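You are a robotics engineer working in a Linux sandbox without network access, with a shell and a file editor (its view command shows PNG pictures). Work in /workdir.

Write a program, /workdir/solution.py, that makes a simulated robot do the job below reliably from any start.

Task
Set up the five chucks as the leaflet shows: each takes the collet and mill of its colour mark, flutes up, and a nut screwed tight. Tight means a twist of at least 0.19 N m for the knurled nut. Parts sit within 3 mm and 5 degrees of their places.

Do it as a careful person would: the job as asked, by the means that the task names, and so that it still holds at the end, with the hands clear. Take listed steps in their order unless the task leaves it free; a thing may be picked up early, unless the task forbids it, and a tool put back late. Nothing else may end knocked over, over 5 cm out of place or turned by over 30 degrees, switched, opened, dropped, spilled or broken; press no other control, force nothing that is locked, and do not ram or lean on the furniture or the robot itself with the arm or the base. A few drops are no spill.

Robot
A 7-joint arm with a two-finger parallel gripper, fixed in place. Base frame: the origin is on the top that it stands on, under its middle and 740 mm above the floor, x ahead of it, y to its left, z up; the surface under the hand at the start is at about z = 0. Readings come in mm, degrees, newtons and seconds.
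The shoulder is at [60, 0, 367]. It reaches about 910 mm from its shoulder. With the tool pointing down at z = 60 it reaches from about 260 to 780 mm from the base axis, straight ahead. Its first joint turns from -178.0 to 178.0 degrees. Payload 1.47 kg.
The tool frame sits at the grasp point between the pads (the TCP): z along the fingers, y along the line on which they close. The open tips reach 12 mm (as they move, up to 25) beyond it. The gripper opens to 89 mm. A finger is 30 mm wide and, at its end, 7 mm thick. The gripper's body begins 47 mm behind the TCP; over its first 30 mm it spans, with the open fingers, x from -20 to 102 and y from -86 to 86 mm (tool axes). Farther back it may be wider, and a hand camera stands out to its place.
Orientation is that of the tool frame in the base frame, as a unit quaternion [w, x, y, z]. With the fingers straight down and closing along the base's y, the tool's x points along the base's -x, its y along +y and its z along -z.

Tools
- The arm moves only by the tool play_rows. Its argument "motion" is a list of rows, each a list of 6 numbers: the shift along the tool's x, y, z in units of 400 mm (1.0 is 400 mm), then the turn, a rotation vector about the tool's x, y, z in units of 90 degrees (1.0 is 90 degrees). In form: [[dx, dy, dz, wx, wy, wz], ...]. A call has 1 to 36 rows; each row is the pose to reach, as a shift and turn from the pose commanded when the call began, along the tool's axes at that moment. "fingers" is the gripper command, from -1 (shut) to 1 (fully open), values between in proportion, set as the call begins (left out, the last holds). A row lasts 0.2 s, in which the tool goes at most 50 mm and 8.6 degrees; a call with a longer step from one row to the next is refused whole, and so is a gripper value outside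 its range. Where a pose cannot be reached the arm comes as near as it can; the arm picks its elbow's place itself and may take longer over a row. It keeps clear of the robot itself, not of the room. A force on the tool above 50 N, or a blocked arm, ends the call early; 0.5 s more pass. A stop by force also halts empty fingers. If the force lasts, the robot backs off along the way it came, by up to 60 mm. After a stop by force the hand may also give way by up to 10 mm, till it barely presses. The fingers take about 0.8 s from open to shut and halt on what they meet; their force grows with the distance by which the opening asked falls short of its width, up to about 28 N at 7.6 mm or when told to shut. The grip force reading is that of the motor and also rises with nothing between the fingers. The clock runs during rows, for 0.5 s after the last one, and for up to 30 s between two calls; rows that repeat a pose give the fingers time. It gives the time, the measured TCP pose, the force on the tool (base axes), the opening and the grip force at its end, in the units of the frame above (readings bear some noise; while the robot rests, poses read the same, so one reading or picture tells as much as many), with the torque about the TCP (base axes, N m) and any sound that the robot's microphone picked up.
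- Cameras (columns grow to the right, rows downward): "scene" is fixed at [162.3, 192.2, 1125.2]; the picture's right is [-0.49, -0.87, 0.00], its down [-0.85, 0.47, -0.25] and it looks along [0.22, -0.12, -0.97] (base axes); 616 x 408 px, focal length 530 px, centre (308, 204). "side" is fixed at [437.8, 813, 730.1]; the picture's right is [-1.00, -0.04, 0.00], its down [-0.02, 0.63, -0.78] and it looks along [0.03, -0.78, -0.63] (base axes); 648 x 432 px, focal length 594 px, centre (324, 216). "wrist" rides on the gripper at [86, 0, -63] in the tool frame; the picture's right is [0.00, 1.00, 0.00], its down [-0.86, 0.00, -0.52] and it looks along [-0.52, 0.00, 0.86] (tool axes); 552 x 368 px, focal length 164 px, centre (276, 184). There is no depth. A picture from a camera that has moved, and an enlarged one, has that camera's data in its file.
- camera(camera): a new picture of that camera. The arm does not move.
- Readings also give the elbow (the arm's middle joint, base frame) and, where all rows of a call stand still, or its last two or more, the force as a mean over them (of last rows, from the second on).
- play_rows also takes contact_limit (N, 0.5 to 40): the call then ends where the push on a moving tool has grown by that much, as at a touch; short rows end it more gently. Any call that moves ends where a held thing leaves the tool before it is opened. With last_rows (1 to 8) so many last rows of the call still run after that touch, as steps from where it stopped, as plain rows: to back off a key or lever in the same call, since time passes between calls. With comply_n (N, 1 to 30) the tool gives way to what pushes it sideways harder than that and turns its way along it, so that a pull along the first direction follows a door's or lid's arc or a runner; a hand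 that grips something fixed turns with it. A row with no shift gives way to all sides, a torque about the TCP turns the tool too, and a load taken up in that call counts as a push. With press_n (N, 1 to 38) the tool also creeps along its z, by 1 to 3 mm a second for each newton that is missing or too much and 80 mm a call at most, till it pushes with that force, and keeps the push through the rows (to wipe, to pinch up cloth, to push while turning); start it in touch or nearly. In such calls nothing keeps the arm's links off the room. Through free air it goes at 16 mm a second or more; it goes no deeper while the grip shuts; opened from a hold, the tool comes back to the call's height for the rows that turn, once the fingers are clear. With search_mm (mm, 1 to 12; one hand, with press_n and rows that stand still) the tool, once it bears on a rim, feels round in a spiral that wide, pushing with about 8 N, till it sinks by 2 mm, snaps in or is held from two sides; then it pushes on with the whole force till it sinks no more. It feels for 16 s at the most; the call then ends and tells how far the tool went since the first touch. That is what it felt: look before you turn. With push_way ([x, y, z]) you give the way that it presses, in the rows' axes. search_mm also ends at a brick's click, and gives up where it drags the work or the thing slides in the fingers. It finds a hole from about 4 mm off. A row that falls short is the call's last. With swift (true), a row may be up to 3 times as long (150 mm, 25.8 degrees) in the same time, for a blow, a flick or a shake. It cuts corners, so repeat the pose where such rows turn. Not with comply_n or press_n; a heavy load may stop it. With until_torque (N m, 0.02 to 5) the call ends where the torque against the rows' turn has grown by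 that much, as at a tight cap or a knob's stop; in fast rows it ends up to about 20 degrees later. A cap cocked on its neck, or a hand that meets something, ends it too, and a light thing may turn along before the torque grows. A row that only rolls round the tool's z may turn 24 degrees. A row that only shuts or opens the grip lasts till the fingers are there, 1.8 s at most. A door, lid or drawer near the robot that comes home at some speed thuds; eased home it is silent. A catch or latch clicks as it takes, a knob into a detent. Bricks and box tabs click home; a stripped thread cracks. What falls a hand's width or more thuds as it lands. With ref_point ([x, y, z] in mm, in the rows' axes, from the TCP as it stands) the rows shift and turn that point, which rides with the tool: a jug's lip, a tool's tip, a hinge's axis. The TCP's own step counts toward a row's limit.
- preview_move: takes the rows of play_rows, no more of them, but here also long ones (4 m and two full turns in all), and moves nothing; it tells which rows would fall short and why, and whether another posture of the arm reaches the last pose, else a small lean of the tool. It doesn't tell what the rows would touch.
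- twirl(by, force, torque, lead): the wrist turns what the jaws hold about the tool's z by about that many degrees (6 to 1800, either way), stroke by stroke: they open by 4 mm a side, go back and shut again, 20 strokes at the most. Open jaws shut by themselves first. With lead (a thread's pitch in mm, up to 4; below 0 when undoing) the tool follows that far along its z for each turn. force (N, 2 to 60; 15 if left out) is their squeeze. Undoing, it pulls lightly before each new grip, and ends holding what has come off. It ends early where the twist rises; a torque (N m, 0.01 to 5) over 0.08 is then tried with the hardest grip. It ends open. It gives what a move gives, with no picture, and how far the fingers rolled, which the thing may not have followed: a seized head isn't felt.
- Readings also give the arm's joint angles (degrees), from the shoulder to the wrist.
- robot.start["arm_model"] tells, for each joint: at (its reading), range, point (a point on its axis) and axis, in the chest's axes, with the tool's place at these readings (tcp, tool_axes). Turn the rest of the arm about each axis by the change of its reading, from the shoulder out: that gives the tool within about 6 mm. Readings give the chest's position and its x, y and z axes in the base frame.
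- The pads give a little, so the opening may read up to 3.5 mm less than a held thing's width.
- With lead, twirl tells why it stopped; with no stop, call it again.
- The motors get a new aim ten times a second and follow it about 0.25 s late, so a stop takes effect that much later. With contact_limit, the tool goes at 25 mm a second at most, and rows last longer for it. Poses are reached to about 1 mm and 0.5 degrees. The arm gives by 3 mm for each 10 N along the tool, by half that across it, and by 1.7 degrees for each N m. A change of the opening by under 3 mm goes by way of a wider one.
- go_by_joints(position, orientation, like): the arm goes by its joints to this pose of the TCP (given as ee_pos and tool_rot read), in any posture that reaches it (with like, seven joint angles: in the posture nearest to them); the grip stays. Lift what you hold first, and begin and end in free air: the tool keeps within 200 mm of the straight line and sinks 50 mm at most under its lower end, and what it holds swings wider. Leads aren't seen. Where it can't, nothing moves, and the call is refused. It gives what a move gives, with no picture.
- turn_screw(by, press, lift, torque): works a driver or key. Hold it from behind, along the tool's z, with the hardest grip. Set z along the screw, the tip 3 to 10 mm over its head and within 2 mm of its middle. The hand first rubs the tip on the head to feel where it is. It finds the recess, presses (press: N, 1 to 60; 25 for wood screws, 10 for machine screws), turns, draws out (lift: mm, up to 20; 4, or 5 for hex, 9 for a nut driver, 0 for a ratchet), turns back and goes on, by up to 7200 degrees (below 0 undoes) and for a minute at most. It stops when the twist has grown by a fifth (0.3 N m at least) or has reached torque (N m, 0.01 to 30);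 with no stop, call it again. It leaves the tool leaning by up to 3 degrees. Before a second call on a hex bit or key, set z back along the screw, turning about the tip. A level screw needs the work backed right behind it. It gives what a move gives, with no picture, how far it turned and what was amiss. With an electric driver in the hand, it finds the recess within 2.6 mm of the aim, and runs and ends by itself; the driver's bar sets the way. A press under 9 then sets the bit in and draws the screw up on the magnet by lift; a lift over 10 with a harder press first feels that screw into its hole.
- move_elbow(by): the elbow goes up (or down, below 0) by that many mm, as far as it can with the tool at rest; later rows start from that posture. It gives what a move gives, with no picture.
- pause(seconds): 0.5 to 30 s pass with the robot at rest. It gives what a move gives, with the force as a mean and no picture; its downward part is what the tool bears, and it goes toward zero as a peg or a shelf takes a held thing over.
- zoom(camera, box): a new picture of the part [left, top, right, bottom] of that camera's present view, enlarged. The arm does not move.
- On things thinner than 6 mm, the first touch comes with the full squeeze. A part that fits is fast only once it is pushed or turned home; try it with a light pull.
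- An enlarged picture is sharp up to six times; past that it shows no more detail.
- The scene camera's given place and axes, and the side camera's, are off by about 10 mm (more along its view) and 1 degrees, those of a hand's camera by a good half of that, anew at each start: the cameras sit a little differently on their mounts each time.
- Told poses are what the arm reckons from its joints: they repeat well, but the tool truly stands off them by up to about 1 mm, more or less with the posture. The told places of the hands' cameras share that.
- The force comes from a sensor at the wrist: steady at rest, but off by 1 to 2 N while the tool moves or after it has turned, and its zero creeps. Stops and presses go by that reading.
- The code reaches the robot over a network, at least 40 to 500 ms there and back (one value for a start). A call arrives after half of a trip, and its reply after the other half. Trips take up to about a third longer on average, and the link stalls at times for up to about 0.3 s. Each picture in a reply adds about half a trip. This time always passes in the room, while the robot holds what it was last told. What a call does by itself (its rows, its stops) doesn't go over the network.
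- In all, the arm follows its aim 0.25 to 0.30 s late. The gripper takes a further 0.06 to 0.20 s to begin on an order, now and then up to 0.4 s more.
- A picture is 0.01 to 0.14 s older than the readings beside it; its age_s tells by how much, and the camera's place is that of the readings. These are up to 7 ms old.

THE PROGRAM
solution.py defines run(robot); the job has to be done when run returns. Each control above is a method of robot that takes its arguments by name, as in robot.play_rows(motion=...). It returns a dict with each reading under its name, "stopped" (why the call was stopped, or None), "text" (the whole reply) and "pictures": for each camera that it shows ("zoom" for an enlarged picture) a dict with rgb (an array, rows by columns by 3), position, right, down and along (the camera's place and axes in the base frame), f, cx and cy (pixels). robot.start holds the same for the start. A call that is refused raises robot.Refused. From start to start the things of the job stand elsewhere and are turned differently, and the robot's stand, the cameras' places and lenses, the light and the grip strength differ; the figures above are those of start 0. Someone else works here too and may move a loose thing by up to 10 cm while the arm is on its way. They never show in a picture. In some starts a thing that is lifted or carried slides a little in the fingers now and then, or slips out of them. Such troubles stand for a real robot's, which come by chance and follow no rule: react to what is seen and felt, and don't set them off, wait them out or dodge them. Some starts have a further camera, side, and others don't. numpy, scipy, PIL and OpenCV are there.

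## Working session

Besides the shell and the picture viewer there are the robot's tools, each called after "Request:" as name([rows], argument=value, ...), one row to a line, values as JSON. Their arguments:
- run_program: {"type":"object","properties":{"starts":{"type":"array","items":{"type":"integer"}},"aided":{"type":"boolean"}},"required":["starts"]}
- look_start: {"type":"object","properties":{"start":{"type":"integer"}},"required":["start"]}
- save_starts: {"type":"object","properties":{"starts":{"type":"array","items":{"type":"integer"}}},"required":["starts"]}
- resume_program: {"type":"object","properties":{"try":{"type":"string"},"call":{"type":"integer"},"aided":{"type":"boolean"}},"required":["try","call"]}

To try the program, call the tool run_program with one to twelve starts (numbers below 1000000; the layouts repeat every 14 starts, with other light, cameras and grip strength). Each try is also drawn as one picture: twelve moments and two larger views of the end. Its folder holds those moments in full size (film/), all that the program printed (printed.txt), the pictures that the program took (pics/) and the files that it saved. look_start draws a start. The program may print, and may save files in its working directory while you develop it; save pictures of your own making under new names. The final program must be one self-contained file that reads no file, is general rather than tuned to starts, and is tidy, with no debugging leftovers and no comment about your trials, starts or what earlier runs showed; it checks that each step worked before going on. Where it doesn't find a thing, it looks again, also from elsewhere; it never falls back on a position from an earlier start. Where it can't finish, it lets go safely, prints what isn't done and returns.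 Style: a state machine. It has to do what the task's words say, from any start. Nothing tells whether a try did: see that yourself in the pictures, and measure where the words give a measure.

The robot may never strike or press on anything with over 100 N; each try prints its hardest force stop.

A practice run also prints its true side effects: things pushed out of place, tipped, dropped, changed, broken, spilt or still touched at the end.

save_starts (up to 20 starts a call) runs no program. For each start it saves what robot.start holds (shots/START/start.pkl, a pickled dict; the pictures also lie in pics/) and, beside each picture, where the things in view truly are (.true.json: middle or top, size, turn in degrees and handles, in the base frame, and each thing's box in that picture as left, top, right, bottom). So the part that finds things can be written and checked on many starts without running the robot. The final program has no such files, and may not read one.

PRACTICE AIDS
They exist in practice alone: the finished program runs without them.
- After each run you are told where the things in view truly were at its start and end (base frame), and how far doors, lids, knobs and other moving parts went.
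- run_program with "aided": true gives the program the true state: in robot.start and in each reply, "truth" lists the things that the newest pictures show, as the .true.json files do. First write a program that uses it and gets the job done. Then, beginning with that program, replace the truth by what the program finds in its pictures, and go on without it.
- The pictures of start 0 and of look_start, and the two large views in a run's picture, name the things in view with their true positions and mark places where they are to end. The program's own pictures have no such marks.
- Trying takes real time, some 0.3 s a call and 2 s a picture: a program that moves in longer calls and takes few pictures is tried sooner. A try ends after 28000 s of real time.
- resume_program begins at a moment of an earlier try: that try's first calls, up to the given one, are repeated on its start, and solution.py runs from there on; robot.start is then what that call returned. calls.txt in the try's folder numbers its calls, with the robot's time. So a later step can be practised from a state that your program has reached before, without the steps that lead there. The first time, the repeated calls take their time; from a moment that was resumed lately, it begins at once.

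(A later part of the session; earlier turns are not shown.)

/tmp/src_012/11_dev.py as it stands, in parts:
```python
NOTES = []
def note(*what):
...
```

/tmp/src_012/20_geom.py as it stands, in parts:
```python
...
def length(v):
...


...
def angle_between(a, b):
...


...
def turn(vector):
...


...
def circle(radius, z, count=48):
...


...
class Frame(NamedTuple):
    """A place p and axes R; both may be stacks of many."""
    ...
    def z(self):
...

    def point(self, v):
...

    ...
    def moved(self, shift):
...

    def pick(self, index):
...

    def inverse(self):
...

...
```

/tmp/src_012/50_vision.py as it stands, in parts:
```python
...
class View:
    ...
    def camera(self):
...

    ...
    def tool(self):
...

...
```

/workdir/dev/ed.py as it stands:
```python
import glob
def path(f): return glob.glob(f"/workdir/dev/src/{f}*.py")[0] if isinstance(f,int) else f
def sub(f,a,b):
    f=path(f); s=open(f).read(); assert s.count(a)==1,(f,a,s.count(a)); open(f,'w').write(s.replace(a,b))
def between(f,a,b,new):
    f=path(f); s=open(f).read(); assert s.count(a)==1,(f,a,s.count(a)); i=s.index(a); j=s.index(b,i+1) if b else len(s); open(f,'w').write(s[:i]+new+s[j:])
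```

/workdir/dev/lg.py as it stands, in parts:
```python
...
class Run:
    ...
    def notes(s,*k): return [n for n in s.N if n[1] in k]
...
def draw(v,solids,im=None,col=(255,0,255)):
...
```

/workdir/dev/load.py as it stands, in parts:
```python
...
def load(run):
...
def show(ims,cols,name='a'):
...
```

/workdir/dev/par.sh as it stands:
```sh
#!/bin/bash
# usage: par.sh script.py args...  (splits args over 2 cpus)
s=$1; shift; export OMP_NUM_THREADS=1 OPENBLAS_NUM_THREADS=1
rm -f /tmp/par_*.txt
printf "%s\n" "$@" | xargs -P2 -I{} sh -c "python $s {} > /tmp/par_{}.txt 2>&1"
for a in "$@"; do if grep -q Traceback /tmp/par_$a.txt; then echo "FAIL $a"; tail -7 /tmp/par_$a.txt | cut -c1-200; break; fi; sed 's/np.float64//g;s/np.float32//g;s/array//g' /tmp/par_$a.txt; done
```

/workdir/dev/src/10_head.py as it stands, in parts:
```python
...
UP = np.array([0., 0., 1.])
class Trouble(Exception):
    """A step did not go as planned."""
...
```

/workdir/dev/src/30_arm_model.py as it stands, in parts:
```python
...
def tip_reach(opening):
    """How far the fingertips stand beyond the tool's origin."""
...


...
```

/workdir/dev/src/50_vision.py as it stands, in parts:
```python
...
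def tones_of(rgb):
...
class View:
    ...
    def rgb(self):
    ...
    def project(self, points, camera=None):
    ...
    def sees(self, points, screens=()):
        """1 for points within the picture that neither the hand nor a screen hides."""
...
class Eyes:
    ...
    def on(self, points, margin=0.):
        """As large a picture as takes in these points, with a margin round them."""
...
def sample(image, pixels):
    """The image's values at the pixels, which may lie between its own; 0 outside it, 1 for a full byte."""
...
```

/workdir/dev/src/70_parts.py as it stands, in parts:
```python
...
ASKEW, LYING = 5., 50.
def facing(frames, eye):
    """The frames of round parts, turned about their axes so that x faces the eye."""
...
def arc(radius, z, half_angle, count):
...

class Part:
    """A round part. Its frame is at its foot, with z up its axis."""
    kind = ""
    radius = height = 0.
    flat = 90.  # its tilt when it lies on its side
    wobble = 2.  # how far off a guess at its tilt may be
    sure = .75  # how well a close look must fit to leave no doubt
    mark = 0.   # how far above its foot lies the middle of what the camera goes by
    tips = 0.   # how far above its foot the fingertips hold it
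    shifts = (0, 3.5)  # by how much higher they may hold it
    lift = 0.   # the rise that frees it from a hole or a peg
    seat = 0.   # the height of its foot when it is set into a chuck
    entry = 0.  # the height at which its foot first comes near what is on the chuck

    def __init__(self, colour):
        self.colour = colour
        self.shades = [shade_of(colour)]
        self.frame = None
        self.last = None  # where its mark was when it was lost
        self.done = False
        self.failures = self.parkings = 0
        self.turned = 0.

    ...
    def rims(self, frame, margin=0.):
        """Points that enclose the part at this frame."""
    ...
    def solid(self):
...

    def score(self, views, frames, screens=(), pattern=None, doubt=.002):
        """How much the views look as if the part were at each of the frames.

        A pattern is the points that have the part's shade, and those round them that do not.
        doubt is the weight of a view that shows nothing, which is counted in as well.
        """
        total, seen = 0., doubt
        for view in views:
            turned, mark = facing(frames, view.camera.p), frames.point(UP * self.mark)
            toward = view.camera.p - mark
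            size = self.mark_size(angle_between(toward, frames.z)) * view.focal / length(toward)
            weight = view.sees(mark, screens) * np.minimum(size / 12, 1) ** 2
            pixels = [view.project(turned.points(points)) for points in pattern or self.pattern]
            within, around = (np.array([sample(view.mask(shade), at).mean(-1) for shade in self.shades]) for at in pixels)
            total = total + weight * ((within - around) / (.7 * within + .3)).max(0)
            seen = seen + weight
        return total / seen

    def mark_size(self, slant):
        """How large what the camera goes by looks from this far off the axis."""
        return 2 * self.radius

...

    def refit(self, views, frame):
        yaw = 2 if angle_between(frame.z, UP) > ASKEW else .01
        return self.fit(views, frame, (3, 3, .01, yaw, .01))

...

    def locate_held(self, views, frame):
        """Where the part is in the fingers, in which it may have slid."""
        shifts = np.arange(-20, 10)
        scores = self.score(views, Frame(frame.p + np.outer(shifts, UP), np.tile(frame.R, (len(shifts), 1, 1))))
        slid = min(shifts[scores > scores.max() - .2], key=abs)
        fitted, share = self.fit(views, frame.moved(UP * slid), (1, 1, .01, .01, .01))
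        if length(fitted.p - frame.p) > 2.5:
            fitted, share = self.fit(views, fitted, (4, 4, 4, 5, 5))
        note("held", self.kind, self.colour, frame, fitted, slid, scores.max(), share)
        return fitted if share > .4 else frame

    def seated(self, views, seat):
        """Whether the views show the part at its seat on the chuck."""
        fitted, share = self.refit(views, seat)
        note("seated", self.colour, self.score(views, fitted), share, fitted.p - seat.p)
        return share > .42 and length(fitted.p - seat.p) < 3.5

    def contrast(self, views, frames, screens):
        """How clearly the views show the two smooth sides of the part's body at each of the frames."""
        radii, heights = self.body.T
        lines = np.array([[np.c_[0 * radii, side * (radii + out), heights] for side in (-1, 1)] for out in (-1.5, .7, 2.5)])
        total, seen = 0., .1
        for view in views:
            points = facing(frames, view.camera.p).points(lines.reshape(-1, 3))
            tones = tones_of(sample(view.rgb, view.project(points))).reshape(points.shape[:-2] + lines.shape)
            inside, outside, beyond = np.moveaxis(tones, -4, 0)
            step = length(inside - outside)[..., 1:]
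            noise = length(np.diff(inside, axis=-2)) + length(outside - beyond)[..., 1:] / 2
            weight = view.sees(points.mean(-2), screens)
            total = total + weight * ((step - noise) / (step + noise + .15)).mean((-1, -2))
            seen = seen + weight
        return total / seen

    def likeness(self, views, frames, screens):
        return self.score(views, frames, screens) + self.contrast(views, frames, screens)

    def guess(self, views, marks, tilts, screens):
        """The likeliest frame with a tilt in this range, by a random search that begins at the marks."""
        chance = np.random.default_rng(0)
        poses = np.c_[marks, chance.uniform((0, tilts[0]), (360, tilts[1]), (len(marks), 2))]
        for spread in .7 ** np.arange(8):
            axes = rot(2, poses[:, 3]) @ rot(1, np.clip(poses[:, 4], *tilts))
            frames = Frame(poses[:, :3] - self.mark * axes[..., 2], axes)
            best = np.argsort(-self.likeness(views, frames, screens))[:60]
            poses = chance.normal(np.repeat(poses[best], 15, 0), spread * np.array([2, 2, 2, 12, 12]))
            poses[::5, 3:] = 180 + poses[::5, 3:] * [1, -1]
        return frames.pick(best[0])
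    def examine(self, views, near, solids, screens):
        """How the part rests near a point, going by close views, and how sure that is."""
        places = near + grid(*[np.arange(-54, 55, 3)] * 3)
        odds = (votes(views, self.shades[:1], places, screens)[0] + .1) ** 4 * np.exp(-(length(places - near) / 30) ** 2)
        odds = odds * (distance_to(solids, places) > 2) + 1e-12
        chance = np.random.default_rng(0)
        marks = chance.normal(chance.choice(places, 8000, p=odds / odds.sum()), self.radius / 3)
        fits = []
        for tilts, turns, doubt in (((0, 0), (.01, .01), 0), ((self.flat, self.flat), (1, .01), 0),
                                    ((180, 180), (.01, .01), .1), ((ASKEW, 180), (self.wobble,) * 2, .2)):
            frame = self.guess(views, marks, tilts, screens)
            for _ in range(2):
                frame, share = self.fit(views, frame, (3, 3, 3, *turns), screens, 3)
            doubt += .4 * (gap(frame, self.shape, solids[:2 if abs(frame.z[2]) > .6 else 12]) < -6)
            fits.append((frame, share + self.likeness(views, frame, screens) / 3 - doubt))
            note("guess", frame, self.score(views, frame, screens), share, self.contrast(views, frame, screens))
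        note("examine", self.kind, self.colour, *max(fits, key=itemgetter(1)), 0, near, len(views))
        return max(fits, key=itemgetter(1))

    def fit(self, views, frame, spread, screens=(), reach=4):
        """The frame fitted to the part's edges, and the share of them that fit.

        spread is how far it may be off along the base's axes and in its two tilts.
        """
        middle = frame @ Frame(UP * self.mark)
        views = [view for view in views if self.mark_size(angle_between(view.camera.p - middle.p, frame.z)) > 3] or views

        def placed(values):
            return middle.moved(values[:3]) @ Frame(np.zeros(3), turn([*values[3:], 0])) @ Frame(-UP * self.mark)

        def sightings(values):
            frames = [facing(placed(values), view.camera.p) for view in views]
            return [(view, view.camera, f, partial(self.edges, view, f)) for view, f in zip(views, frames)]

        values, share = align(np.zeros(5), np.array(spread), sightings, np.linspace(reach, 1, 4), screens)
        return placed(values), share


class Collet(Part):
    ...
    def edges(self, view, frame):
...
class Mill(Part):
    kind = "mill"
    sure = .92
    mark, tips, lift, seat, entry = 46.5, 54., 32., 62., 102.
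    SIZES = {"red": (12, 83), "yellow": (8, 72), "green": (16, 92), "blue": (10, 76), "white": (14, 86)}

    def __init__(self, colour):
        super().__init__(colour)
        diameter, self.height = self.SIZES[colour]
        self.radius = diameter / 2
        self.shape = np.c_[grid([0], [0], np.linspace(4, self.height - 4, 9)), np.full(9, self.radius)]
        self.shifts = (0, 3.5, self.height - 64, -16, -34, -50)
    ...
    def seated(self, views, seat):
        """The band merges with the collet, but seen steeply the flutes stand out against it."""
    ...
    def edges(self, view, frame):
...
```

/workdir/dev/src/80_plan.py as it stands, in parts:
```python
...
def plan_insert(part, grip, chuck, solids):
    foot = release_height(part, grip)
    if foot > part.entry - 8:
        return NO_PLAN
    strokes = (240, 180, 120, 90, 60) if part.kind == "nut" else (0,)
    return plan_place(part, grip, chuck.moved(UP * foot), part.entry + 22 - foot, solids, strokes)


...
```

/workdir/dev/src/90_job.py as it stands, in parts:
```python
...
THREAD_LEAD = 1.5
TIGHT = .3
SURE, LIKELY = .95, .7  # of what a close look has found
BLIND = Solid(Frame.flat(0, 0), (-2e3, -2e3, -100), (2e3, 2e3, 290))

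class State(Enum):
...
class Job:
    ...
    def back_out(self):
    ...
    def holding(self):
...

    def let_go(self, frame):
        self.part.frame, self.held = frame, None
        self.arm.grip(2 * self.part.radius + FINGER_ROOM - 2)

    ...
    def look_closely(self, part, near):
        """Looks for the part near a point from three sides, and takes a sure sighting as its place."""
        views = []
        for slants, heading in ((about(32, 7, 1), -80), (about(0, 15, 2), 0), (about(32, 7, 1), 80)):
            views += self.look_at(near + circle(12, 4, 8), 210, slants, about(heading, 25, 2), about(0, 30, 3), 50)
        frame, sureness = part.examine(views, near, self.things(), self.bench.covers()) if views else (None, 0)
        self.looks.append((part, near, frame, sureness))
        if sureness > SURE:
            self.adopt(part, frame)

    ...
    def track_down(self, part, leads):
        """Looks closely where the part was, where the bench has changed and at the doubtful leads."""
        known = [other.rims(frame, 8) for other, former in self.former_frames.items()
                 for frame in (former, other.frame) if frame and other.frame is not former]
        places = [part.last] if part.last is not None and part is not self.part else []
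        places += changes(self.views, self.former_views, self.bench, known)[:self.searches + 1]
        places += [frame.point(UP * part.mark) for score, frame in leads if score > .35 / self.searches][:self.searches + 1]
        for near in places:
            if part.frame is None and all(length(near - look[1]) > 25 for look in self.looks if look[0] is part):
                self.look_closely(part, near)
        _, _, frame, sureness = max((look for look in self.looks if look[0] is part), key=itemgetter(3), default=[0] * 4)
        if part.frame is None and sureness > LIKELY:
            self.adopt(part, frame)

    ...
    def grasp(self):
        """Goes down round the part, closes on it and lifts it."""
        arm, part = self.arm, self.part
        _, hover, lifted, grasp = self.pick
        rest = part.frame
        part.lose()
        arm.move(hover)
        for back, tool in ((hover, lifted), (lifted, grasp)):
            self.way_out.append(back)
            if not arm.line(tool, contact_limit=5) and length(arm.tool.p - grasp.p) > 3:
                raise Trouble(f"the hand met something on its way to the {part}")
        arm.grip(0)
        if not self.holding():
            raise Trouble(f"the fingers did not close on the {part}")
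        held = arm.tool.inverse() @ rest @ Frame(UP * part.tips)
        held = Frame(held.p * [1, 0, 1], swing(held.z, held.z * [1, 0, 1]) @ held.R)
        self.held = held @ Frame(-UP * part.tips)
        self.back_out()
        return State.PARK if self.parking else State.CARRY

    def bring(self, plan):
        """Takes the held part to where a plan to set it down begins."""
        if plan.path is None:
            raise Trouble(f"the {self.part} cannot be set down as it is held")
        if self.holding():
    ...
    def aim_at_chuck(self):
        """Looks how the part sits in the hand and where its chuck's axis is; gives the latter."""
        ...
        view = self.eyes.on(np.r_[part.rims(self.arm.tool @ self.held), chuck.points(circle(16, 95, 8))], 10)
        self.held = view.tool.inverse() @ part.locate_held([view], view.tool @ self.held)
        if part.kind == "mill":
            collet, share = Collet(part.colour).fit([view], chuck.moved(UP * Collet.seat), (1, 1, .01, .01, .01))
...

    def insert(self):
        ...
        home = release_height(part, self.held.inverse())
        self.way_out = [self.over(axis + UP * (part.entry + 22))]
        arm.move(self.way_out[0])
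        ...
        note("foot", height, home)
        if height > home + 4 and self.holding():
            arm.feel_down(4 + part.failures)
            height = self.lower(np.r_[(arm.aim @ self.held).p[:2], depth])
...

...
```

```bash
cd /workdir/dev && cat > /tmp/e.py <<'E'
from ed import *
sub(70,'''    def mark_size(self, slant):
        return np.minimum(2 * self.radius, 11''','''    def likeness(self, views, frames, screens):
        """Over the band a mill is fluted, and under it smooth."""
        lines = np.array([[arc(self.radius, self.mark + side * z, 35, 3) for z in range(8, 25, 2)] for side in (1, -1)])
        total, seen = 0., .1
        for view in views:
            tones, weight = tones_along(view, frames, lines, screens)
            flutes, shank = np.moveaxis(np.median(length(np.diff(tones, axis=-3)), (-1, -2)), -1, 0)
            total = total + weight * (flutes - shank) / (flutes + shank + .05)
            seen = seen + weight
        return super().likeness(views, frames, screens) + total / seen - .6

    def mark_size(self, slant):
        return np.minimum(2 * self.radius, 11''')
sub(70,'''            points = facing(frames, view.camera.p).points(lines.reshape(-1, 3))
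            tones = tones_of(sample(view.rgb, view.project(points))).reshape(points.shape[:-2] + lines.shape)
''','''            tones, weight = tones_along(view, frames, lines, screens)
''')
sub(70,'''            weight = view.sees(points.mean(-2), screens)
''','')
sub(70,'''class Part:
''','''def tones_along(view, frames, lines, screens):
    """The tones at the points of lines on round parts that face the view, and whether they are in sight."""
    points = facing(frames, view.camera.p).points(lines.reshape(-1, 3))
    tones = tones_of(sample(view.rgb, view.project(points)))
    return tones.reshape(points.shape[:-2] + lines.shape), view.sees(points.mean(-2), screens)


class Part:
''')
between(70,'''        fits = []
        for tilts, turns, doubt in''','''            for _ in range(2):''','''        upright, flat, inverted, askew = (self.guess(views, marks, tilts, screens) for tilts in
                                          ((0, 0), (self.flat, self.flat), (180, 180), (ASKEW, 180)))
        fixed, free = (.01, .01), (self.wobble, self.wobble)
        tipped = [self.tipped(upright, tilt) for tilt in circle(2 * self.wobble, 0, 4) if self.wobble > ASKEW]
        fits = []
        for frame, turns, doubt in [(upright, fixed, 0), (flat, (1, .01), 0), (inverted, fixed, .1),
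                                    *((frame, free, .2) for frame in [askew] + tipped)]:
''')
sub(70,'''    def score(self, views, frames''','''    def tipped(self, frame, tilt):
        """The frame turned about the mark by a rotation vector."""
        return frame @ Frame(UP * self.mark, turn(tilt)) @ Frame(-UP * self.mark)

    def score(self, views, frames''')
between(70,'''        middle = frame @ Frame(UP * self.mark)
        views =''','''        def sightings(values):''','''        mark = frame.point(UP * self.mark)
        views = [view for view in views if self.mark_size(angle_between(view.camera.p - mark, frame.z)) > 3] or views

        def placed(values):
            return self.tipped(frame, [*values[3:], 0]).moved(values[:3])

''')
sub(90,"SURE, LIKELY = .95, .7  # of what a close look has found\n","")
sub(90,"sureness > SURE","sureness > part.sure")
sub(90,"sureness > LIKELY","sureness > part.sure - .08 * self.searches")
E
PYTHONPATH=. python /tmp/e.py; time ./par.sh x3.py 013_124 014_126 014_128 014_131 014_135 014_137; python x4.py .95
```

```text
collet 14 ok [0.72, 0.86, 0.87, 0.88, 0.95, 0.97, 1.0, 1.07, 1.08, 1.13, 1.13, 1.13, 1.24, 1.29] 
  bad [0.22, 0.23, 0.25, 0.25, 0.28, 0.33, 0.34, 0.37] 12 dt 5.4
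    014_126 199 white su 0.86 [0.3, 0.82, -0.2] dn 7 ('e 0.4', 0, [460.0, -23.0, 14.0], 82)
    014_126 229 white su 0.88 [0.51, 0.76, -0.15] dn 45 ('e 0.2', 0, [482.0, -51.0, 14.0], 82)
    014_126 276 white su 0.95 [0.42, 0.81, -0.0] dn 12 ('e 0.3', 0, [482.0, -51.0, 14.0], 82)
    014_131 147 white su 0.87 [0.83, 0.89, -0.29] dn 53 ('e 0.9', 0, [457.0, 144.0, 100.0], 35)
    014_131 193 white su 0.72 [0.79, 0.75, -0.29] dn 10 ('e 0.9', 0, [457.0, 144.0, 100.0], 35)
mill 10 ok [0.76, 0.95, 1.06, 1.07, 1.08, 1.16, 1.22, 1.24, 1.25, 1.33] 
  bad [-0.01, 0.07, 0.1, 0.1, 0.47] 5 dt 5.4
    014_135 258 blue su 0.76 [0.95, 0.61, 0.02] dn 8 ('e 2.0', 0, [628.0, 263.0, 43.0], 0)
    014_137 431 white su 0.95 [0.61, 0.72, 0.15] dn 4 ('e 1.0', 0, [535.0, -38.0, 7.0], 90)
    014_126 564 yellow su 0.10 [0.0, 0.32, -0.05] dn 9 ('e 5.8', 0, [630.0, 35.0, 4.0], 90)
nut 14 ok [0.82, 0.89, 0.89, 0.95, 1.05, 1.06, 1.09, 1.1, 1.13, 1.16, 1.16, 1.18, 1.2, 1.23] 
  bad [0.19, 0.24, 0.26, 0.26, 0.27, 0.28, 0.36, 0.41] 15 dt 3.1
    014_135 672 yellow su 0.82 [0.79, 0.71, 0.16] dn 17 ('e 0.9', 0, [204.0, -207.0, 22.0], 6)
    014_135 750 green su 0.89 [0.89, 0.73, 0.17] dn 4 ('e 0.6', 0, [204.0, -207.0, 22.0], 6)
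    014_135 903 white su 0.95 [0.62, 0.68, 0.19] dn 0 ('e 0.2', 0, [151.0, -197.0, 19.0], 0)
    014_135 959 green su 0.89 [0.62, 0.68, 0.04] dn 26 ('e 0.2', 0, [151.0, -197.0, 19.0], 0)
real	2m59.442s
user	5m5.785s
sys	0m8.132s
```

```bash
cd /workdir/dev && cat > /tmp/e.py <<'E'
from ed import *
sub(70,"    sure = .75  # how well a close look must fit to leave no doubt\n","")
sub(70,"    sure = .92\n","")
sub(90,"TIGHT = .3\n","TIGHT = .3\nSURE = .7            # how well a close look must fit to leave no doubt\n")
sub(90,"sureness > part.sure - .08 * self.searches","sureness > SURE - .05 * self.searches")
sub(90,"sureness > part.sure","sureness > SURE")
E
PYTHONPATH=. python /tmp/e.py; sed -n 1,60p src/40_motion.py; grep -n "def " src/60_bench.py; sed -n '/def walls/,/def covers/p' src/60_bench.py; cat h1.py
```

```text
# ------------------------------------------------------------------ motion

class Space(NamedTuple):
    """What a move has to keep clear of, and the spheres of the hand that moves."""
    things: list
    walls: list
    hand: np.ndarray

    def gaps(self, q):
        """The clearances from the things, from the walls and from the robot itself."""
        frames = link_frames(q)
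        return np.stack([np.minimum(gap(frames[6], self.hand, solids), arm_gap(frames, solids) - 8)
                         for solids in (self.things, self.walls)] + [self_gap(frames)], -1)


class Router:
    """Finds a chain of straight joint moves from one posture to another."""
    MARGINS = np.array([25., 10., 12.])
    WEIGHTS = np.array([1, 1, .8, .8, .5, .5, .3])

    def __init__(self, space, start, goal):
        self.space, self.start, self.goal = space, start, goal
        self.ends = [(tool_at(q).p, space.gaps(q)) for q in (start, goal)]

    def clear(self, qs):
        place = tool_at(qs).p
        need = self.MARGINS
        for end, gaps in self.ends:
            need = np.minimum(need, gaps - 3 + .06 * length(place - end)[:, None])
        return (self.space.gaps(qs) >= need).all(-1)

    def joined(self, a, b):
        qs = np.linspace(a, b, int(np.abs(b - a).max() / 2.5) + 3)[1:-1]
        return self.clear(qs[::5]).all() and self.clear(qs).all()

    def cost(self, *stops):
        return length(np.diff(stops, axis=0) * self.WEIGHTS).sum()

    def stopovers(self):
        """Postures by which a route may go: the likely ones first, then scattered ones."""
        likely, scattered, chance = [], [], np.random.default_rng(0)
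        for share in (0, .5, 1):
            between = self.start + share * (self.goal - self.start)
            tool = tool_at(between)
            outward = rot(2, azimuth_of(tool.p))
            for shift in grid((120, 0, -80, -180), (0, -100, 100), (0, 60, 130, 220)):
                likely.append(nearest_posture(tool.moved(outward @ shift), between))
            for reach, height, lean in product((330, 430, 530), (230, 330, 430), (0, 25)):
                likely.append(plain_posture(azimuth_of(tool.p), reach, height, lean, between[6]))
            scattered += list(between + chance.normal(0, 12, (100, 7)) / self.WEIGHTS)
        for stops in map(np.array, (likely, scattered)):
            stops = stops[joint_margin(stops) > 5]
            yield from sorted(stops[self.clear(stops)], key=lambda stop: self.cost(self.start, stop, self.goal))

    def extend(self, ways, stop):
        """Leads one of the known ways from an end on to stop, if that can be done."""
        for way in ways[:1] + sorted(ways[1:], key=lambda way: self.cost(way[-1], stop))[:2]:
            if self.joined(way[-1], stop):
                ways.append(way + [stop])
                return ways[-1]
8:def rim(half_x, half_y, z):
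14:def slab_pattern(shade, half_x, half_y, z):
30:def leaflet_solids(frame):
35:def block_solids(frame):
43:def panel_edges():
50:def label_edges():
58:def mat_outline(views):
71:def find_top(views):
76:def spots(top, pitch, z=0.):
82:def find_fixture(views, top, pattern, screens, turns=180):
90:def find_block(views, screens):
92:    def labels(frames):
97:    def score(frames):
114:def fit_block(views, block, screens, reaches, mount=None, least_share=.1):
116:    def sightings(values):
135:def fit_leaflet(views, leaflet):
136:    def sightings(values):
144:def find_cloth(views, top, screens):
161:    def __init__(self, wide_views, views, former=None):
175:    def add_rack_step(self, mills):
182:    def holes(self):
186:    def chuck(self, colour, z=0.):
189:    def block_stands(self, view, screens):
194:        def share(points, amiss):
205:    def covers(self):
210:    def unseen(self, views, detail):
220:    def inset(self, places):
224:    def solids(self):
227:    def walls(self):
237:    def headroom(self):
242:    def level(self, point):
    def walls(self):
        """Nothing is known of the room beyond the bench and the robot's own sweep."""
        walls, base = [], self.top.frame.local(SHOULDER)
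        for k in (0, 1):
            low, high = np.full(3, -5e3), np.full(3, 5e3)
            axis = np.arange(3) == k
            walls += [Solid(self.top.frame, np.where(axis, max(self.top.high[k] + 60, base[k] + 370), low), high),
                      Solid(self.top.frame, low, np.where(axis, min(self.top.low[k] - 60, base[k] - 370), high))]
        return walls

    def headroom(self):
        """The space in which loose parts may stand unknown."""
        flats = [self.top] + block_solids(self.block)[:1] + self.rack
        return [solid._replace(high=(*solid.high[:2], z)) for solid, z in zip(flats, (50, 115, 110))]

    def level(self, point):
        """The height of the surface that a loose part at this point would rest on."""
        flats = self.rack + self.tray[:1] + self.leaflet[1:2] + block_solids(self.block)[:1]
        return max([solid.high[2] for solid in flats if solid.distance(np.r_[point[:2], 1]) < 0], default=0.)


from lg import *
from collections import defaultdict
D=defaultdict(list)
for d in sorted(sum((glob.glob(f'/workdir/runs/{r}_start*') for r in sys.argv[1:]),[])):
    if not os.path.exists(d+'/log.pkl'): continue
    X=pickle.load(open(d+'/log.pkl','rb')); N=thaw(X['notes']); L=X['log']
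    for k,n in enumerate(N):
        if n[1]=='held':
            i=n[0]
            while 'ee_pos' not in L[i]['reply']: i-=1
            T=toolof(L[i]['reply']); xh=unit(T.R[:,0]*[1,1,0]); dp=n[5].p-n[4].p
            feel=any('search_mm' in l['kw'] for l in L[n[0]:n[0]+5])
            D[n[2]].append((dp@xh,dp@T.R[:,1],dp[2],n[7],n[8],feel))
            if feel or n[8]<.5 or length(dp)>2.5: print(d[-12:].replace('start',''),n[0],n[2],n[3],np.round(D[n[2]][-1],2).tolist(),[round(float(m[2])) for m in N[k:k+4] if m[1]=='foot'])
for k,v in D.items(): print(k,len(v),np.percentile(np.array(v),[5,50,95],axis=0).round(2).tolist())
```

```bash
cd /workdir/dev && python h1.py 011 012 013 014 | cut -c1-150; python - <<'E'
from lg import *
for d in sorted(glob.glob('/workdir/runs/01[1-4]_start*')):
    if not os.path.exists(d+'/log.pkl'): continue
    X=pickle.load(open(d+'/log.pkl','rb')); N=X['notes']
    print(d[-12:],[(n[0],n[2][:5],n[3][4:10]) for n in N if n[1]=='trouble' and 'left the fingers' in n[3] and 'purpose' not in n[3]])
E
```

```text
011_102 275 nut blue [-2.13, 0.15, -2.45, 0.54, 0.74, 0.0] [84]
011_106 187 collet blue [-4.24, -2.79, -0.67, 0.73, 0.89, 0.0] [74]
011_106 268 mill green [-0.51, -0.95, -0.0, 1.0, 0.56, 1.0] [101, 61]
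011_106 290 mill blue [-0.44, -0.8, -0.0, 1.0, 0.59, 1.0] [101, 61]
011_106 312 mill red [0.04, -1.03, -0.0, 1.0, 0.62, 1.0] [102, 62]
011_106 335 nut yellow [0.18, -0.8, -0.0, 0.42, 0.55, 1.0] [93, 86]
011_106 385 nut blue [1.49, -1.0, -0.0, 0.49, 0.57, 1.0] [92, 85]
011_106 593 nut red [-0.77, -1.08, -0.0, 0.55, 0.56, 1.0] [92, 86]
011_111 402 nut yellow [0.37, 0.24, 2.0, 0.78, 0.37, 0.0] [85]
012_112 597 mill red [-0.13, 0.22, 0.0, 0.92, 0.25, 1.0] [103, 101]
012_112 606 mill red [3.11, -0.6, 3.96, 0.92, 0.7, 1.0] [104, 103]
012_112 838 mill red [0.16, 0.06, 0.0, 0.73, 0.33, 1.0] [101, 98]
012_112 992 mill red [0.53, -0.44, 0.0, 0.93, 0.38, 1.0] [103, 101]
012_112 1001 mill red [2.23, 1.07, 0.0, 0.85, 0.38, 0.0] [67]
012_113 74 collet white [0.62, 1.25, 1.0, 0.77, 0.41, 0.0] [68]
012_113 561 collet yellow [0.43, 2.04, -0.0, 0.98, 0.47, 1.0] [92, 76]
012_113 1379 nut yellow [0.36, 1.43, -0.0, 0.66, 0.51, 1.0] [93, 86]
012_114 431 collet green [-0.18, 0.17, 0.0, 0.17, 0.37, 0.0] [80]
012_114 927 mill blue [0.71, 0.28, 0.0, 0.83, 0.06, 1.0] [102, 99]
012_114 936 mill blue [0.56, -0.28, -1.0, 0.76, 0.0, 0.0] [70]
012_118 268 collet red [-4.25, 0.02, 0.94, 0.53, 0.52, 0.0] [80]
012_118 832 mill red [-0.91, -0.15, 0.0, 1.0, 1.0, 1.0] [100, 60]
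013_121 163 mill red [-0.57, -0.47, -0.0, 1.0, 0.78, 1.0] [101, 62]
013_121 305 nut green [1.26, -0.6, -0.0, 0.51, 0.48, 0.0] [87]
013_122 171 mill red [-0.78, 0.07, -0.0, 1.0, 0.94, 1.0] [101, 61]
013_122 206 mill green [-1.49, 0.2, 0.0, 1.0, 0.84, 1.0] [101, 100]
013_122 215 mill green [-0.7, 0.03, 0.0, 1.0, 0.84, 1.0] [100, 60]
013_122 234 mill white [-0.48, 0.02, -0.0, 0.86, 0.95, 1.0] [101, 61]
013_123 177 mill blue [-0.48, 0.21, -0.0, 1.0, 1.0, 1.0] [99, 61]
013_123 196 mill green [-0.54, 0.34, -0.0, 1.0, 0.82, 1.0] [102, 62]
013_123 255 nut red [6.31, 1.38, 10.96, 0.64, 0.27, 0.0] [85]
013_123 352 nut blue [-0.92, 0.37, -0.0, 0.74, 0.49, 0.0] [86]
013_124 331 nut blue [1.18, 0.11, -0.0, 0.59, 0.44, 0.0] [86]
013_124 423 nut red [1.4, 0.15, -0.0, 0.68, 0.29, 0.0] [88]
013_124 479 nut green [-2.26, 0.18, -1.74, 0.78, 0.79, 0.0] [85]
014_126 351 collet blue [-5.81, 0.89, 2.36, 0.59, 0.95, 1.0] [95, 84]
014_126 417 collet white [5.56, 0.07, 5.13, 0.4, 0.64, 0.0] [87]
014_126 436 mill red [-0.25, -0.08, -0.0, 1.0, 1.0, 1.0] [102, 61]
014_126 489 mill white [-0.38, -0.02, -0.0, 0.97, 1.0, 1.0] [102, 61]
014_126 609 mill yellow [-1.57, 0.17, -0.0, 0.56, 0.38, 0.0] [68]
014_126 687 nut blue [5.97, -0.6, 12.15, 0.74, 0.42, 1.0] [106, 99]
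014_128 185 mill blue [-0.08, 0.18, -0.0, 1.0, 0.89, 1.0] [101, 62]
014_128 203 mill green [0.0, 0.0, 0.0, 0.0, 0.0, 1.0] [124, 64]
014_128 471 nut white [-0.12, 0.09, -0.0, 0.71, 0.47, 0.0] [86]
014_131 634 mill green [-0.57, 0.1, -0.0, 1.0, 0.84, 1.0] [102, 62]
014_131 820 nut yellow [1.77, -0.23, 1.0, 0.65, 0.43, 0.0] [87]
014_135 494 mill yellow [-0.08, 0.42, -0.0, 0.5, 0.47, 0.0] [64]
014_135 534 nut blue [-0.57, -0.28, -4.2, 0.49, 0.8, 0.0] [84]
014_137 143 collet white [-3.82, -4.86, 2.19, 0.74, 0.81, 1.0] [74, 70]
014_137 266 mill red [-0.49, -0.03, -0.0, 1.0, 0.83, 1.0] [102, 62]
014_137 598 mill white [-1.27, 0.1, -0.0, 0.17, 0.47, 0.0] [69]
collet 85 [[-1.23, -1.09, -0.0, 0.68, 0.5, 0.0], [-0.14, 0.1, -0.0, 0.95, 0.86, 0.0], [0.49, 0.73, 0.76, 1.0, 1.0, 0.0]]
mill 79 [[-0.94, -0.81, -0.0, 0.55, 0.32, 0.0], [-0.25, 0.03, -0.0, 1.0, 0.84, 0.0], [0.53, 0.62, 0.0, 1.0, 1.0, 1.0]]
nut 68 [[-1.8, -0.91, -1.59, 0.44, 0.42, 0.0], [0.05, 0.08, -0.0, 0.63, 0.59, 0.0], [1.63, 0.39, 0.65, 0.75, 0.79, 1.0]]
011_start101 []
011_start102 []
011_start106 []
011_start111 []
012_start112 [(737, 'CARRY', 'mill o')]
012_start113 [(388, 'CARRY', 'collet')]
012_start114 []
012_start117 []
012_start118 []
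012_start119 []
013_start121 []
013_start122 []
013_start123 []
013_start124 []
014_start126 []
014_start128 [(360, 'CARRY', 'nut of')]
014_start131 []
014_start135 [(663, 'CARRY', 'nut of')]
014_start137 []
```

```bash
cd /workdir/dev && cat > h2.py <<'E'
from lg import *
R=Run('014_128'); n=[n for n in R.notes('held') if n[0]==203][0]; v=R.view(202); fr=n[4]; p=Mill('green')
t=[t for t in R.L[202]['reply']['truth'] if t['name'].startswith('green') and 'mill' in t['name']][0]; print(t)
pivot=v.tool.point(UP*(tip_reach(16)-8)); print(fr.p,pivot,v.camera.p)
ims=[]
for sw in range(-30,31,10):
    about=Frame(pivot,turn(v.tool.R[:,1]*sw))@Frame(-pivot)
    sh=np.arange(-44,10)
    fs=about@Frame(fr.p+np.outer(sh,UP),np.tile(fr.R,(len(sh),1,1)))
    sc=p.score([v],fs); k=int(np.mean(np.flatnonzero(sc>sc.max()-.05)))
    f,share=p.fit([v],fs.pick(k),(2,2,2,3,3))
    f2,share2=p.fit([v],f,(4,4,4,5,5)); f2,share2=p.fit([v],f2,(4,4,4,5,5))
    print(sw,sh[k],'%.2f %.2f'%(sc.max(),share),(f.point(UP*46)-t['centre']).round(1),angle_between(f.z,UP).round(),'%.2f'%share2,(f2.point(UP*46)-t['centre']).round(1),angle_between(f2.z,UP).round(),f2.z.round(2))
p.frame=f2
show([draw(v,[p.solid()])],1)
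E
python h2.py
```

```text
{'name': 'green-banded mill', 'centre': [378.0, -254.0, 138.0], 'size': [16.0, 16.0, 92.0], 'yaw': 177.0, 'tilt': 15, 'foot_top_z': [91.0, 186.0]}
[ 369.6 -245.4  123.8] [ 370.2 -246.   186.1] [ 417.8 -307.7  285.5]
-30 -18 0.00 0.00 [-19.7  21.3  18.8] 30.0 0.00 [-19.7  21.3  18.8] 30.0 [ 0.3 -0.4  0.9]
-20 -18 0.00 0.00 [-16.1  17.3  16.1] 20.0 0.00 [-16.1  17.3  16.1] 20.0 [ 0.2 -0.3  0.9]
-10 -16 0.00 0.00 [-12.1  12.8  16.4] 10.0 0.00 [-12.1  12.8  16.4] 10.0 [ 0.1 -0.1  1. ]
0 -44 0.21 0.25 [ -3.2   6.5 -12.3] 9.0 0.47 [-1.8  3.3 -5.3] 15.0 [-0.2  0.1  1. ]
10 -34 1.00 0.50 [-1.   1.7 -0.6] 13.0 0.53 [-0.4  0.9  1.8] 13.0 [-0.2  0.1  1. ]
20 -25 1.00 0.50 [ 1.1 -1.5  8.9] 12.0 0.50 [ 1.5 -2.3 11.2] 10.0 [-0.2  0.1  1. ]
30 -20 0.96 0.31 [ 2.5 -4.1 15.7] 18.0 0.47 [ 2.9 -4.4 17.7] 8.0 [-0.1  0.1  1. ]
```

View /workdir/view/a.png

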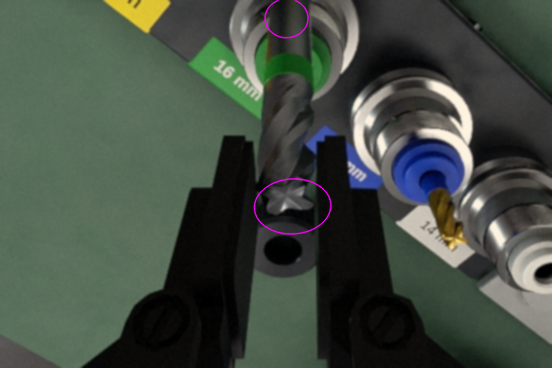

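```bash
cd /workdir/dev && python lg.py 014_128 192 204 | cut -c1-230; python - <<'E'
from lg import *
R=Run('014_128')
for i in range(192,203):
    r=R.L[i]['reply']; print(i,[(t['centre'],t['tilt']) for t in r.get('truth',[]) if t['name'].startswith('green-b')],r.get('wrist_torque'),r.get('grasp_force'))
E
```

```text
192 go_by_joints {'like': [-26.1, 57.2, 0.3, 58.2, -0.4, 54.6, 0.5]} ->  [721.0, -321.8, 175.0] F [-0.1, -0.2, 0.1] o 28.0 [-25.  57.  -2.  58.   2.  55.  -0.]
193 zoom {'box': [220, 147, 322, 215]} -> 
  # ['state', 'GRASP', 'mill of the green chuck']
194 play_rows {'m': (1, [-0.9, 1.0, -0.2, -0.0, 0.0, 0.0])} ->  [719.7, -322.9, 174.8] F [-0.1, -0.1, 0.3] o 28.0 [-25.  57.  -2.  59.   2.  54.  -1.]
195 play_rows {'contact_limit': 5, 'm': (2, [0.0, -0.0, 60.0, 0.0, 0.0, 0.0])} ->  [729.0, -327.1, 115.9] F [0.3, 0.0, 0.0] o 28.0 [-25.  66.  -2.  53.   2.  52.  -1.]
196 play_rows {'contact_limit': 5, 'm': (1, [-5.6, -0.0, 31.5, 0.0, 0.0, 0.0])} ->  [728.6, -327.9, 84.2] F [0.1, -0.3, -0.2] o 28.0 [-25.  69.  -2.  52.   2.  49.  -1.]
197 play_rows {'fingers': -1.0, 'm': (1, [0.0, 0.0, 0.0, 0.0, 0.0, 0.0])} ->  [728.5, -326.9, 84.1] F [-0.1, -0.3, -0.3] o 16.0 [-25.  69.  -2.  52.   2.  49.  -1.]
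198 play_rows {'m': (2, [5.6, 0.0, -31.5, 0.0, 0.0, 0.0])} ->  [729.0, -327.5, 117.2] F [0.1, -0.4, -0.8] o 15.6 [-25.  66.  -2.  53.   2.  52.  -1.]
199 play_rows {'m': (3, [0.0, 0.0, -60.0, 0.0, 0.0, 0.0])} ->  [719.4, -322.2, 175.3] F [0.0, 0.2, -2.4] o 15.6 [-25.  57.  -2.  58.   2.  55.  -0.]
  # ['state', 'CARRY', 'mill of the green chuck']
200 go_by_joints {'like': [-33.5, -7.9, -4.6, 151.9, -5.6, 26.2, 15.5]} ->  [368.2, -244.0, 203.1] F [0.7, -0.6, -2.1] o 15.6 [-30.  -8.  -8. 152.  -6.  26.  16.]
201 zoom {'box': [97, 9, 455, 248]} -> 
  # ['state', 'INSERT', 'mill of the green chuck']
202 zoom {'box': [174, 168, 358, 290]} -> 
203 play_rows {'m': (1, [0.0, 0.0, -0.0, 0.0, 0.0, 0.0])} ->  [368.3, -244.1, 203.1] F [0.4, -0.4, -2.7] o 15.6 [-30.  -8.  -8. 152.  -6.  27.  16.]
192 [([731.0, -328.0, 51.0], 0)] [0.02, -0.02, 0.01] 0.1
193 [([731.0, -328.0, 51.0], 0)] None None
194 [([731.0, -328.0, 51.0], 0)] [0.01, -0.01, 0.01] 0.0
195 [([731.0, -328.0, 51.0], 0)] [0.0, 0.05, 0.0] 0.1
196 [([731.0, -328.0, 51.0], 0)] [0.04, -0.01, 0.0] 0.0
197 [([731.0, -328.0, 51.0], 0)] [0.02, -0.01, 0.01] 27.7
198 [([731.0, -328.0, 51.0], 0)] [0.0, 0.01, 0.0] 7.4
199 [([723.0, -324.0, 109.0], 2)] [-0.03, -0.01, -0.01] 27.7
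200 [([378.0, -254.0, 139.0], 15)] [-0.09, -0.08, 0.0] 27.6
201 [([378.0, -254.0, 138.0], 15)] None None
202 [([378.0, -254.0, 138.0], 15)] None None
```

```bash
cd /workdir/dev && cat > /tmp/e.py <<'E'
from ed import *
between(70,'''        shifts = np.arange(-20, 10)''','''    def seated(self, views, seat):
        """Whether''','''        shifts = np.arange(self.tips - self.height - 7, 10)
        scores = self.score(views, Frame(frame.p + np.outer(shifts, UP), np.tile(frame.R, (len(shifts), 1, 1))))
        slid = min(shifts[scores > scores.max() - .2], key=abs)
        fitted, share = self.fit(views, frame.moved(UP * slid), (1, 1, .01, .01, .01))
        if length(fitted.p - frame.p) > 2.5:
            fitted, share = self.fit(views, fitted, (4, 4, 4, 5, 5))
        unmoved = self.score(views, frame)
        note("held", self.kind, self.colour, frame, fitted, slid, scores.max(), share, unmoved)
        if max(share, unmoved + .1) < .25:
            raise Trouble(f"the {self} is not seen in the fingers")
        return fitted if share > min(.4, unmoved + .25) else frame

''')
sub(70,'''    def refit(self, views, frame):
        """A nut may''','''    def locate_held(self, views, frame):
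        """A nut does not stand out against the fingers and the block; it is set by feel."""
        return frame

    def refit(self, views, frame):
        """A nut may''')
sub(70,'''    entry = 0.  # the height at which its foot first comes near what is on the chuck
''','''    entry = 0.  # the height at which its foot first comes near what is on the chuck
    spare = 22.  # how far over that it is brought, since it may have slid down in the fingers
''')
sub(70,"mark, tips, lift, seat, entry = 46.5, 54., 32., 62., 102.","mark, tips, lift, seat, entry, spare = 46.5, 54., 32., 62., 102., 42.")
sub(80,"part.entry + 22 - foot","part.entry + part.spare - foot")
sub(90,"part.entry + 22))]","part.entry + part.spare))]")
sub(90,'''        self.back_out()
        return State.PARK if self.parking else State.CARRY
''','''        self.back_out()
        if self.parking:
            return State.PARK
        if self.holding():
            self.look_in_hand(self.eyes.on(part.rims(arm.tool @ self.held), 10), 4)
        return State.CARRY
''')
sub(90,'''        self.held = view.tool.inverse() @ part.locate_held([view], view.tool @ self.held)
''','''        self.look_in_hand(view)
''')
sub(90,'''    def let_go(self, frame):''','''    def look_in_hand(self, view, tolerance=0.):
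        """Follows a slide of the part in the fingers."""
        held = view.tool.inverse() @ self.part.locate_held([view], view.tool @ self.held)
        if length(held.p - self.held.p) > tolerance:
            self.held = held

    def let_go(self, frame):''')
sub(90,'''        if height > home + 4 and self.holding():
            arm.feel_down''','''        if home + 4 < height < part.entry + 8 and self.holding():
            arm.feel_down''')
E
PYTHONPATH=. python /tmp/e.py; cat > h3.py <<'E'
from lg import *
from collections import defaultdict
s=sys.argv[1]; R=Run(s); S=defaultdict(list)
for n in R.notes('held'):
    if n[2]=='nut': continue
    p=dict(collet=Collet,mill=Mill)[n[2]](n[3]); del NOTES[:]
    try: f=p.locate_held([R.view(n[0]-1)],n[4])
    except Trouble: f=None
    m=NOTES[-1]; old=n[5] if n[8]>.4 else n[4]; S[n[2]].append((n[8],m[8]))
    if f is None or length(f.p-old.p)>1:
        t=[t for t in R.L[n[0]-1]['reply']['truth'] if t['name'].startswith(n[3]) and n[2] in t['name']][0]
        print(s,n[0],n[2],n[3],np.round(m[6:],2).tolist(),'old',np.round(n[6:9],2).tolist(),[x and (x.point(UP*p.height/2)-t['centre']).round(1).tolist() for x in (n[4],old,f)],t['tilt'])
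print({k:np.median(v,0).round(2).tolist() for k,v in S.items()})
E
./par.sh h3.py $(ls ../runs | grep -E '^01[1-4]' | while read d; do [ -f ../runs/$d/log.pkl ] && echo $d; done | sed 's/start//') | cut -c1-200
```

```text
{'collet': [0.96, 0.91], 'mill': [1.0, 1.0]}
{'collet': [0.63, 1.0], 'mill': [0.9, 0.88]}
011_106 121 collet white [0.0, 0.87, 0.96, 0.77] old [0.0, 0.81, 0.69] [[0.4, -0.1, 0.2], [1.5, 0.1, 0.2], [-0.4, 0.4, 0.2]] 0
011_106 145 collet green [0.0, 0.99, 1.0, 0.95] old [0.0, 0.99, 0.7] [[0.7, -0.7, -0.1], [1.9, 0.1, -0.1], [-0.4, 0.1, -0.1]] 1
011_106 165 collet yellow [0.0, 0.85, 0.99, 0.85] old [0.0, 0.87, 0.95] [[0.4, 0.1, 0.4], [1.1, 0.8, 0.4], [-0.3, 0.0, 0.4]] 0
011_106 187 collet blue [1.0, 0.64, 0.45, 0.3] old [0.0, 0.73, 0.89] [[3.2, -5.5, -1.0], [3.6, 0.1, -1.7], [3.4, -3.9, -0.0]] 0
011_106 210 collet red [0.0, 1.0, 0.99, 1.0] old [0.0, 0.95, 0.96] [[0.4, 1.6, -1.2], [-0.2, 2.7, -1.2], [-1.1, 0.1, -1.2]] 0
011_106 229 mill yellow [0.0, 0.89, 0.8, 0.88] old [0.0, 0.76, 0.65] [[0.2, 0.3, -0.6], [1.1, 0.7, -0.6], [-0.4, 0.4, -0.6]] 1
011_106 249 mill white [0.0, 0.79, 0.95, 0.79] old [0.0, 0.84, 1.0] [[0.3, -0.1, -1.4], [1.0, 0.6, -1.4], [-0.8, 0.7, -1.4]] 1
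011_106 268 mill green [0.0, 1.0, 0.61, 1.0] old [0.0, 1.0, 0.56] [[0.6, 1.0, -0.6], [1.1, 1.9, -0.6], [-0.9, 1.8, -0.6]] 0
011_106 290 mill blue [0.0, 1.0, 0.91, 0.99] old [0.0, 1.0, 0.59] [[0.4, 1.0, -0.8], [0.9, 1.8, -0.8], [-3.3, 5.7, -2.3]] 0
011_106 312 mill red [0.0, 1.0, 0.65, 1.0] old [0.0, 1.0, 0.62] [[-0.9, 1.1, -1.2], [-0.2, 1.8, -1.2], [-2.9, 1.6, -1.2]] 1
{'collet': [0.89, 0.99], 'mill': [0.62, 0.8]}
{'collet': [0.98, 0.98], 'mill': [0.94, 0.83]}
012_112 171 collet blue [0.0, 0.96, 0.95, 0.8] old [0.0, 0.96, 0.9] [[0.5, -0.1, 0.1], [-0.7, -0.7, 0.1], [-1.5, 0.0, 0.1]] 0
012_112 1001 mill red [0.0, 0.85, 0.55, 0.77] old [0.0, 0.85, 0.38] [[0.7, 1.0, -0.6], [0.7, 1.0, -0.6], [1.2, -0.4, 0.4]] 1
{'collet': [0.85, 0.97], 'mill': [0.38, 0.46]}
012_113 74 collet white [0.0, 0.61, 0.58, 0.6] old [1.0, 0.77, 0.41] [[-1.9, -1.8, 0.9], [-0.7, -2.5, 1.9], [3.8, -3.2, -1.3]] 1
012_113 541 collet green [-1.0, 0.97, 0.96, 0.75] old [0.0, 0.99, 0.66] [[-0.4, 0.2, 0.9], [0.1, -2.0, 0.9], [-0.5, -0.3, -0.7]] 12
012_113 561 collet yellow [0.0, 0.99, 0.65, 0.99] old [0.0, 0.98, 0.47] [[0.3, 2.2, 1.1], [-1.8, 2.3, 1.1], [-0.1, 0.2, 1.1]] 1
012_113 1028 mill green [0.0, 1.0, 0.83, 0.83] old [0.0, 1.0, 0.92] [[-2.6, -0.8, 0.9], [-2.2, -2.2, 0.9], [0.4, -0.4, 0.8]] 1
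012_113 1118 mill yellow [0.0, 0.68, 0.64, 0.52] old [0.0, 0.65, 0.58] [[-2.7, 0.2, 0.9], [-4.1, -1.3, 0.9], [-3.1, -0.6, -1.2]] 1
{'collet': [0.47, 0.65], 'mill': [0.75, 0.73]}
012_114 388 collet yellow [0.0, 0.73, 1.0, 0.69] old [0.0, 0.71, 0.65] [[-0.2, -0.3, 0.8], [0.1, -0.6, 0.8], [1.1, -0.1, 0.8]] 0
012_114 411 collet white [0.0, 0.81, 0.5, 0.78] old [0.0, 0.85, 0.53] [[-1.3, -0.5, 1.1], [-1.0, -0.2, 1.1], [-0.2, 0.9, 1.1]] 2
012_114 927 mill blue [0.0, 0.74, 0.58, 0.71] old [0.0, 0.83, 0.06] [[-0.5, 1.9, 1.6], [-0.5, 1.9, 1.6], [-2.5, 0.5, 1.6]] 8
{'collet': [0.59, 0.75], 'mill': [0.03, 0.42]}
012_117 152 collet blue [0.0, 0.98, 1.0, 0.91] old [0.0, 0.96, 0.65] [[0.4, -0.1, 0.1], [0.4, -0.2, 0.1], [-1.4, -0.9, 0.1]] 0
012_117 272 collet white [0.0, 0.76, 0.93, 0.57] old [0.0, 0.75, 0.63] [[1.1, -0.7, 0.1], [1.1, -1.0, 0.1], [-0.7, -1.7, 0.1]] 1
{'collet': [0.65, 0.94]}
012_118 268 collet red [1.0, 0.49, 0.83, -0.1] old [1.0, 0.53, 0.52] [[-0.2, 0.2, -0.4], [-1.6, -3.1, 0.6], [-1.0, -1.8, 0.6]] 1
{'collet': [0.9, 0.95], 'mill': [0.88, 0.88]}
{'collet': [0.94, 0.98], 'mill': [0.82, 0.88]}
{'collet': [0.52, 1.0], 'mill': [0.81, 0.81]}
{'collet': [0.91, 0.98], 'mill': [0.89, 0.89]}
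{'collet': [0.87, 0.98], 'mill': [0.82, 0.82]}
013_124 129 collet white [3.0, 0.74, 0.56, 0.51] old [-1.0, 0.73, 0.63] [[-0.2, 1.0, -0.3], [-1.1, 0.1, -1.3], [4.5, -1.3, -0.2]] 0
{'collet': [0.83, 0.77], 'mill': [0.89, 0.89]}
014_126 351 collet blue [2.0, 0.55, 0.91, -0.06] old [2.0, 0.59, 0.95] [[-1.7, 1.0, 0.0], [-7.8, 1.4, 2.4], [-6.5, 1.2, 2.1]] 2
014_126 417 collet white [6.0, 0.38, 0.5, 0.01] old [3.0, 0.4, 0.64] [[-0.3, -0.5, 0.1], [4.4, -0.6, 5.2], [1.9, 0.5, 5.5]] 1
{'collet': [0.87, 0.89], 'mill': [0.94, 0.94]}
014_128 203 mill green [-45.0, 0.44, 0.38, 0.0] old [0.0, 0.0, 0.0] [[-8.3, 8.6, 31.8], [-8.3, 8.6, 31.8], [-2.6, 4.4, -8.4]] 15
{'collet': [0.87, 0.98], 'mill': [0.76, 0.76]}
{'collet': [0.91, 1.0], 'mill': [0.87, 0.87]}
{'collet': [0.94, 1.0], 'mill': [0.69, 0.69]}
014_137 143 collet white [1.0, 0.74, 0.86, 0.44] old [1.0, 0.74, 0.81] [[-1.7, -2.7, -0.4], [2.2, -2.3, 1.6], [-0.1, -1.1, 0.6]] 0
{'collet': [0.77, 0.98], 'mill': [0.78, 0.78]}
```

```bash
cd /workdir/dev && cat > h4.py <<'E'
from lg import *
ims=[]
for a in sys.argv[1:]:
    s,i=a.split('@'); R=Run(s); n=[n for n in R.notes('held') if n[0]==int(i)][0]
    p=dict(collet=Collet,mill=Mill)[n[2]](n[3]); v=R.view(n[0]-1); f=p.locate_held([v],n[4])
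    im=v.rgb.clip(0,255).astype(np.uint8)
    for fr,c in ((n[4],(255,0,0)),(f,(0,255,0))):
        fr=facing(fr,v.camera.p)
        for e in p.edges(v,fr):
            for u in v.project(fr.points(e.points)): cv2.circle(im,tuple(np.int32(u)),1,c,-1)
    ims.append(im); print(a,angle_between(v.camera.p-n[4].point(UP*40),n[4].z),angle_between(f.z,UP))
show(ims,2)
E
python h4.py 014_126@351 014_126@417 013_124@129 014_137@143
```

```text
014_126@351 110.48310395806487 1.6766810236884702
014_126@417 110.55323702609068 8.583160546919128
013_124@129 50.67448754193761 13.345160132014062
014_137@143 49.104681932840315 0.17523771015602016
```

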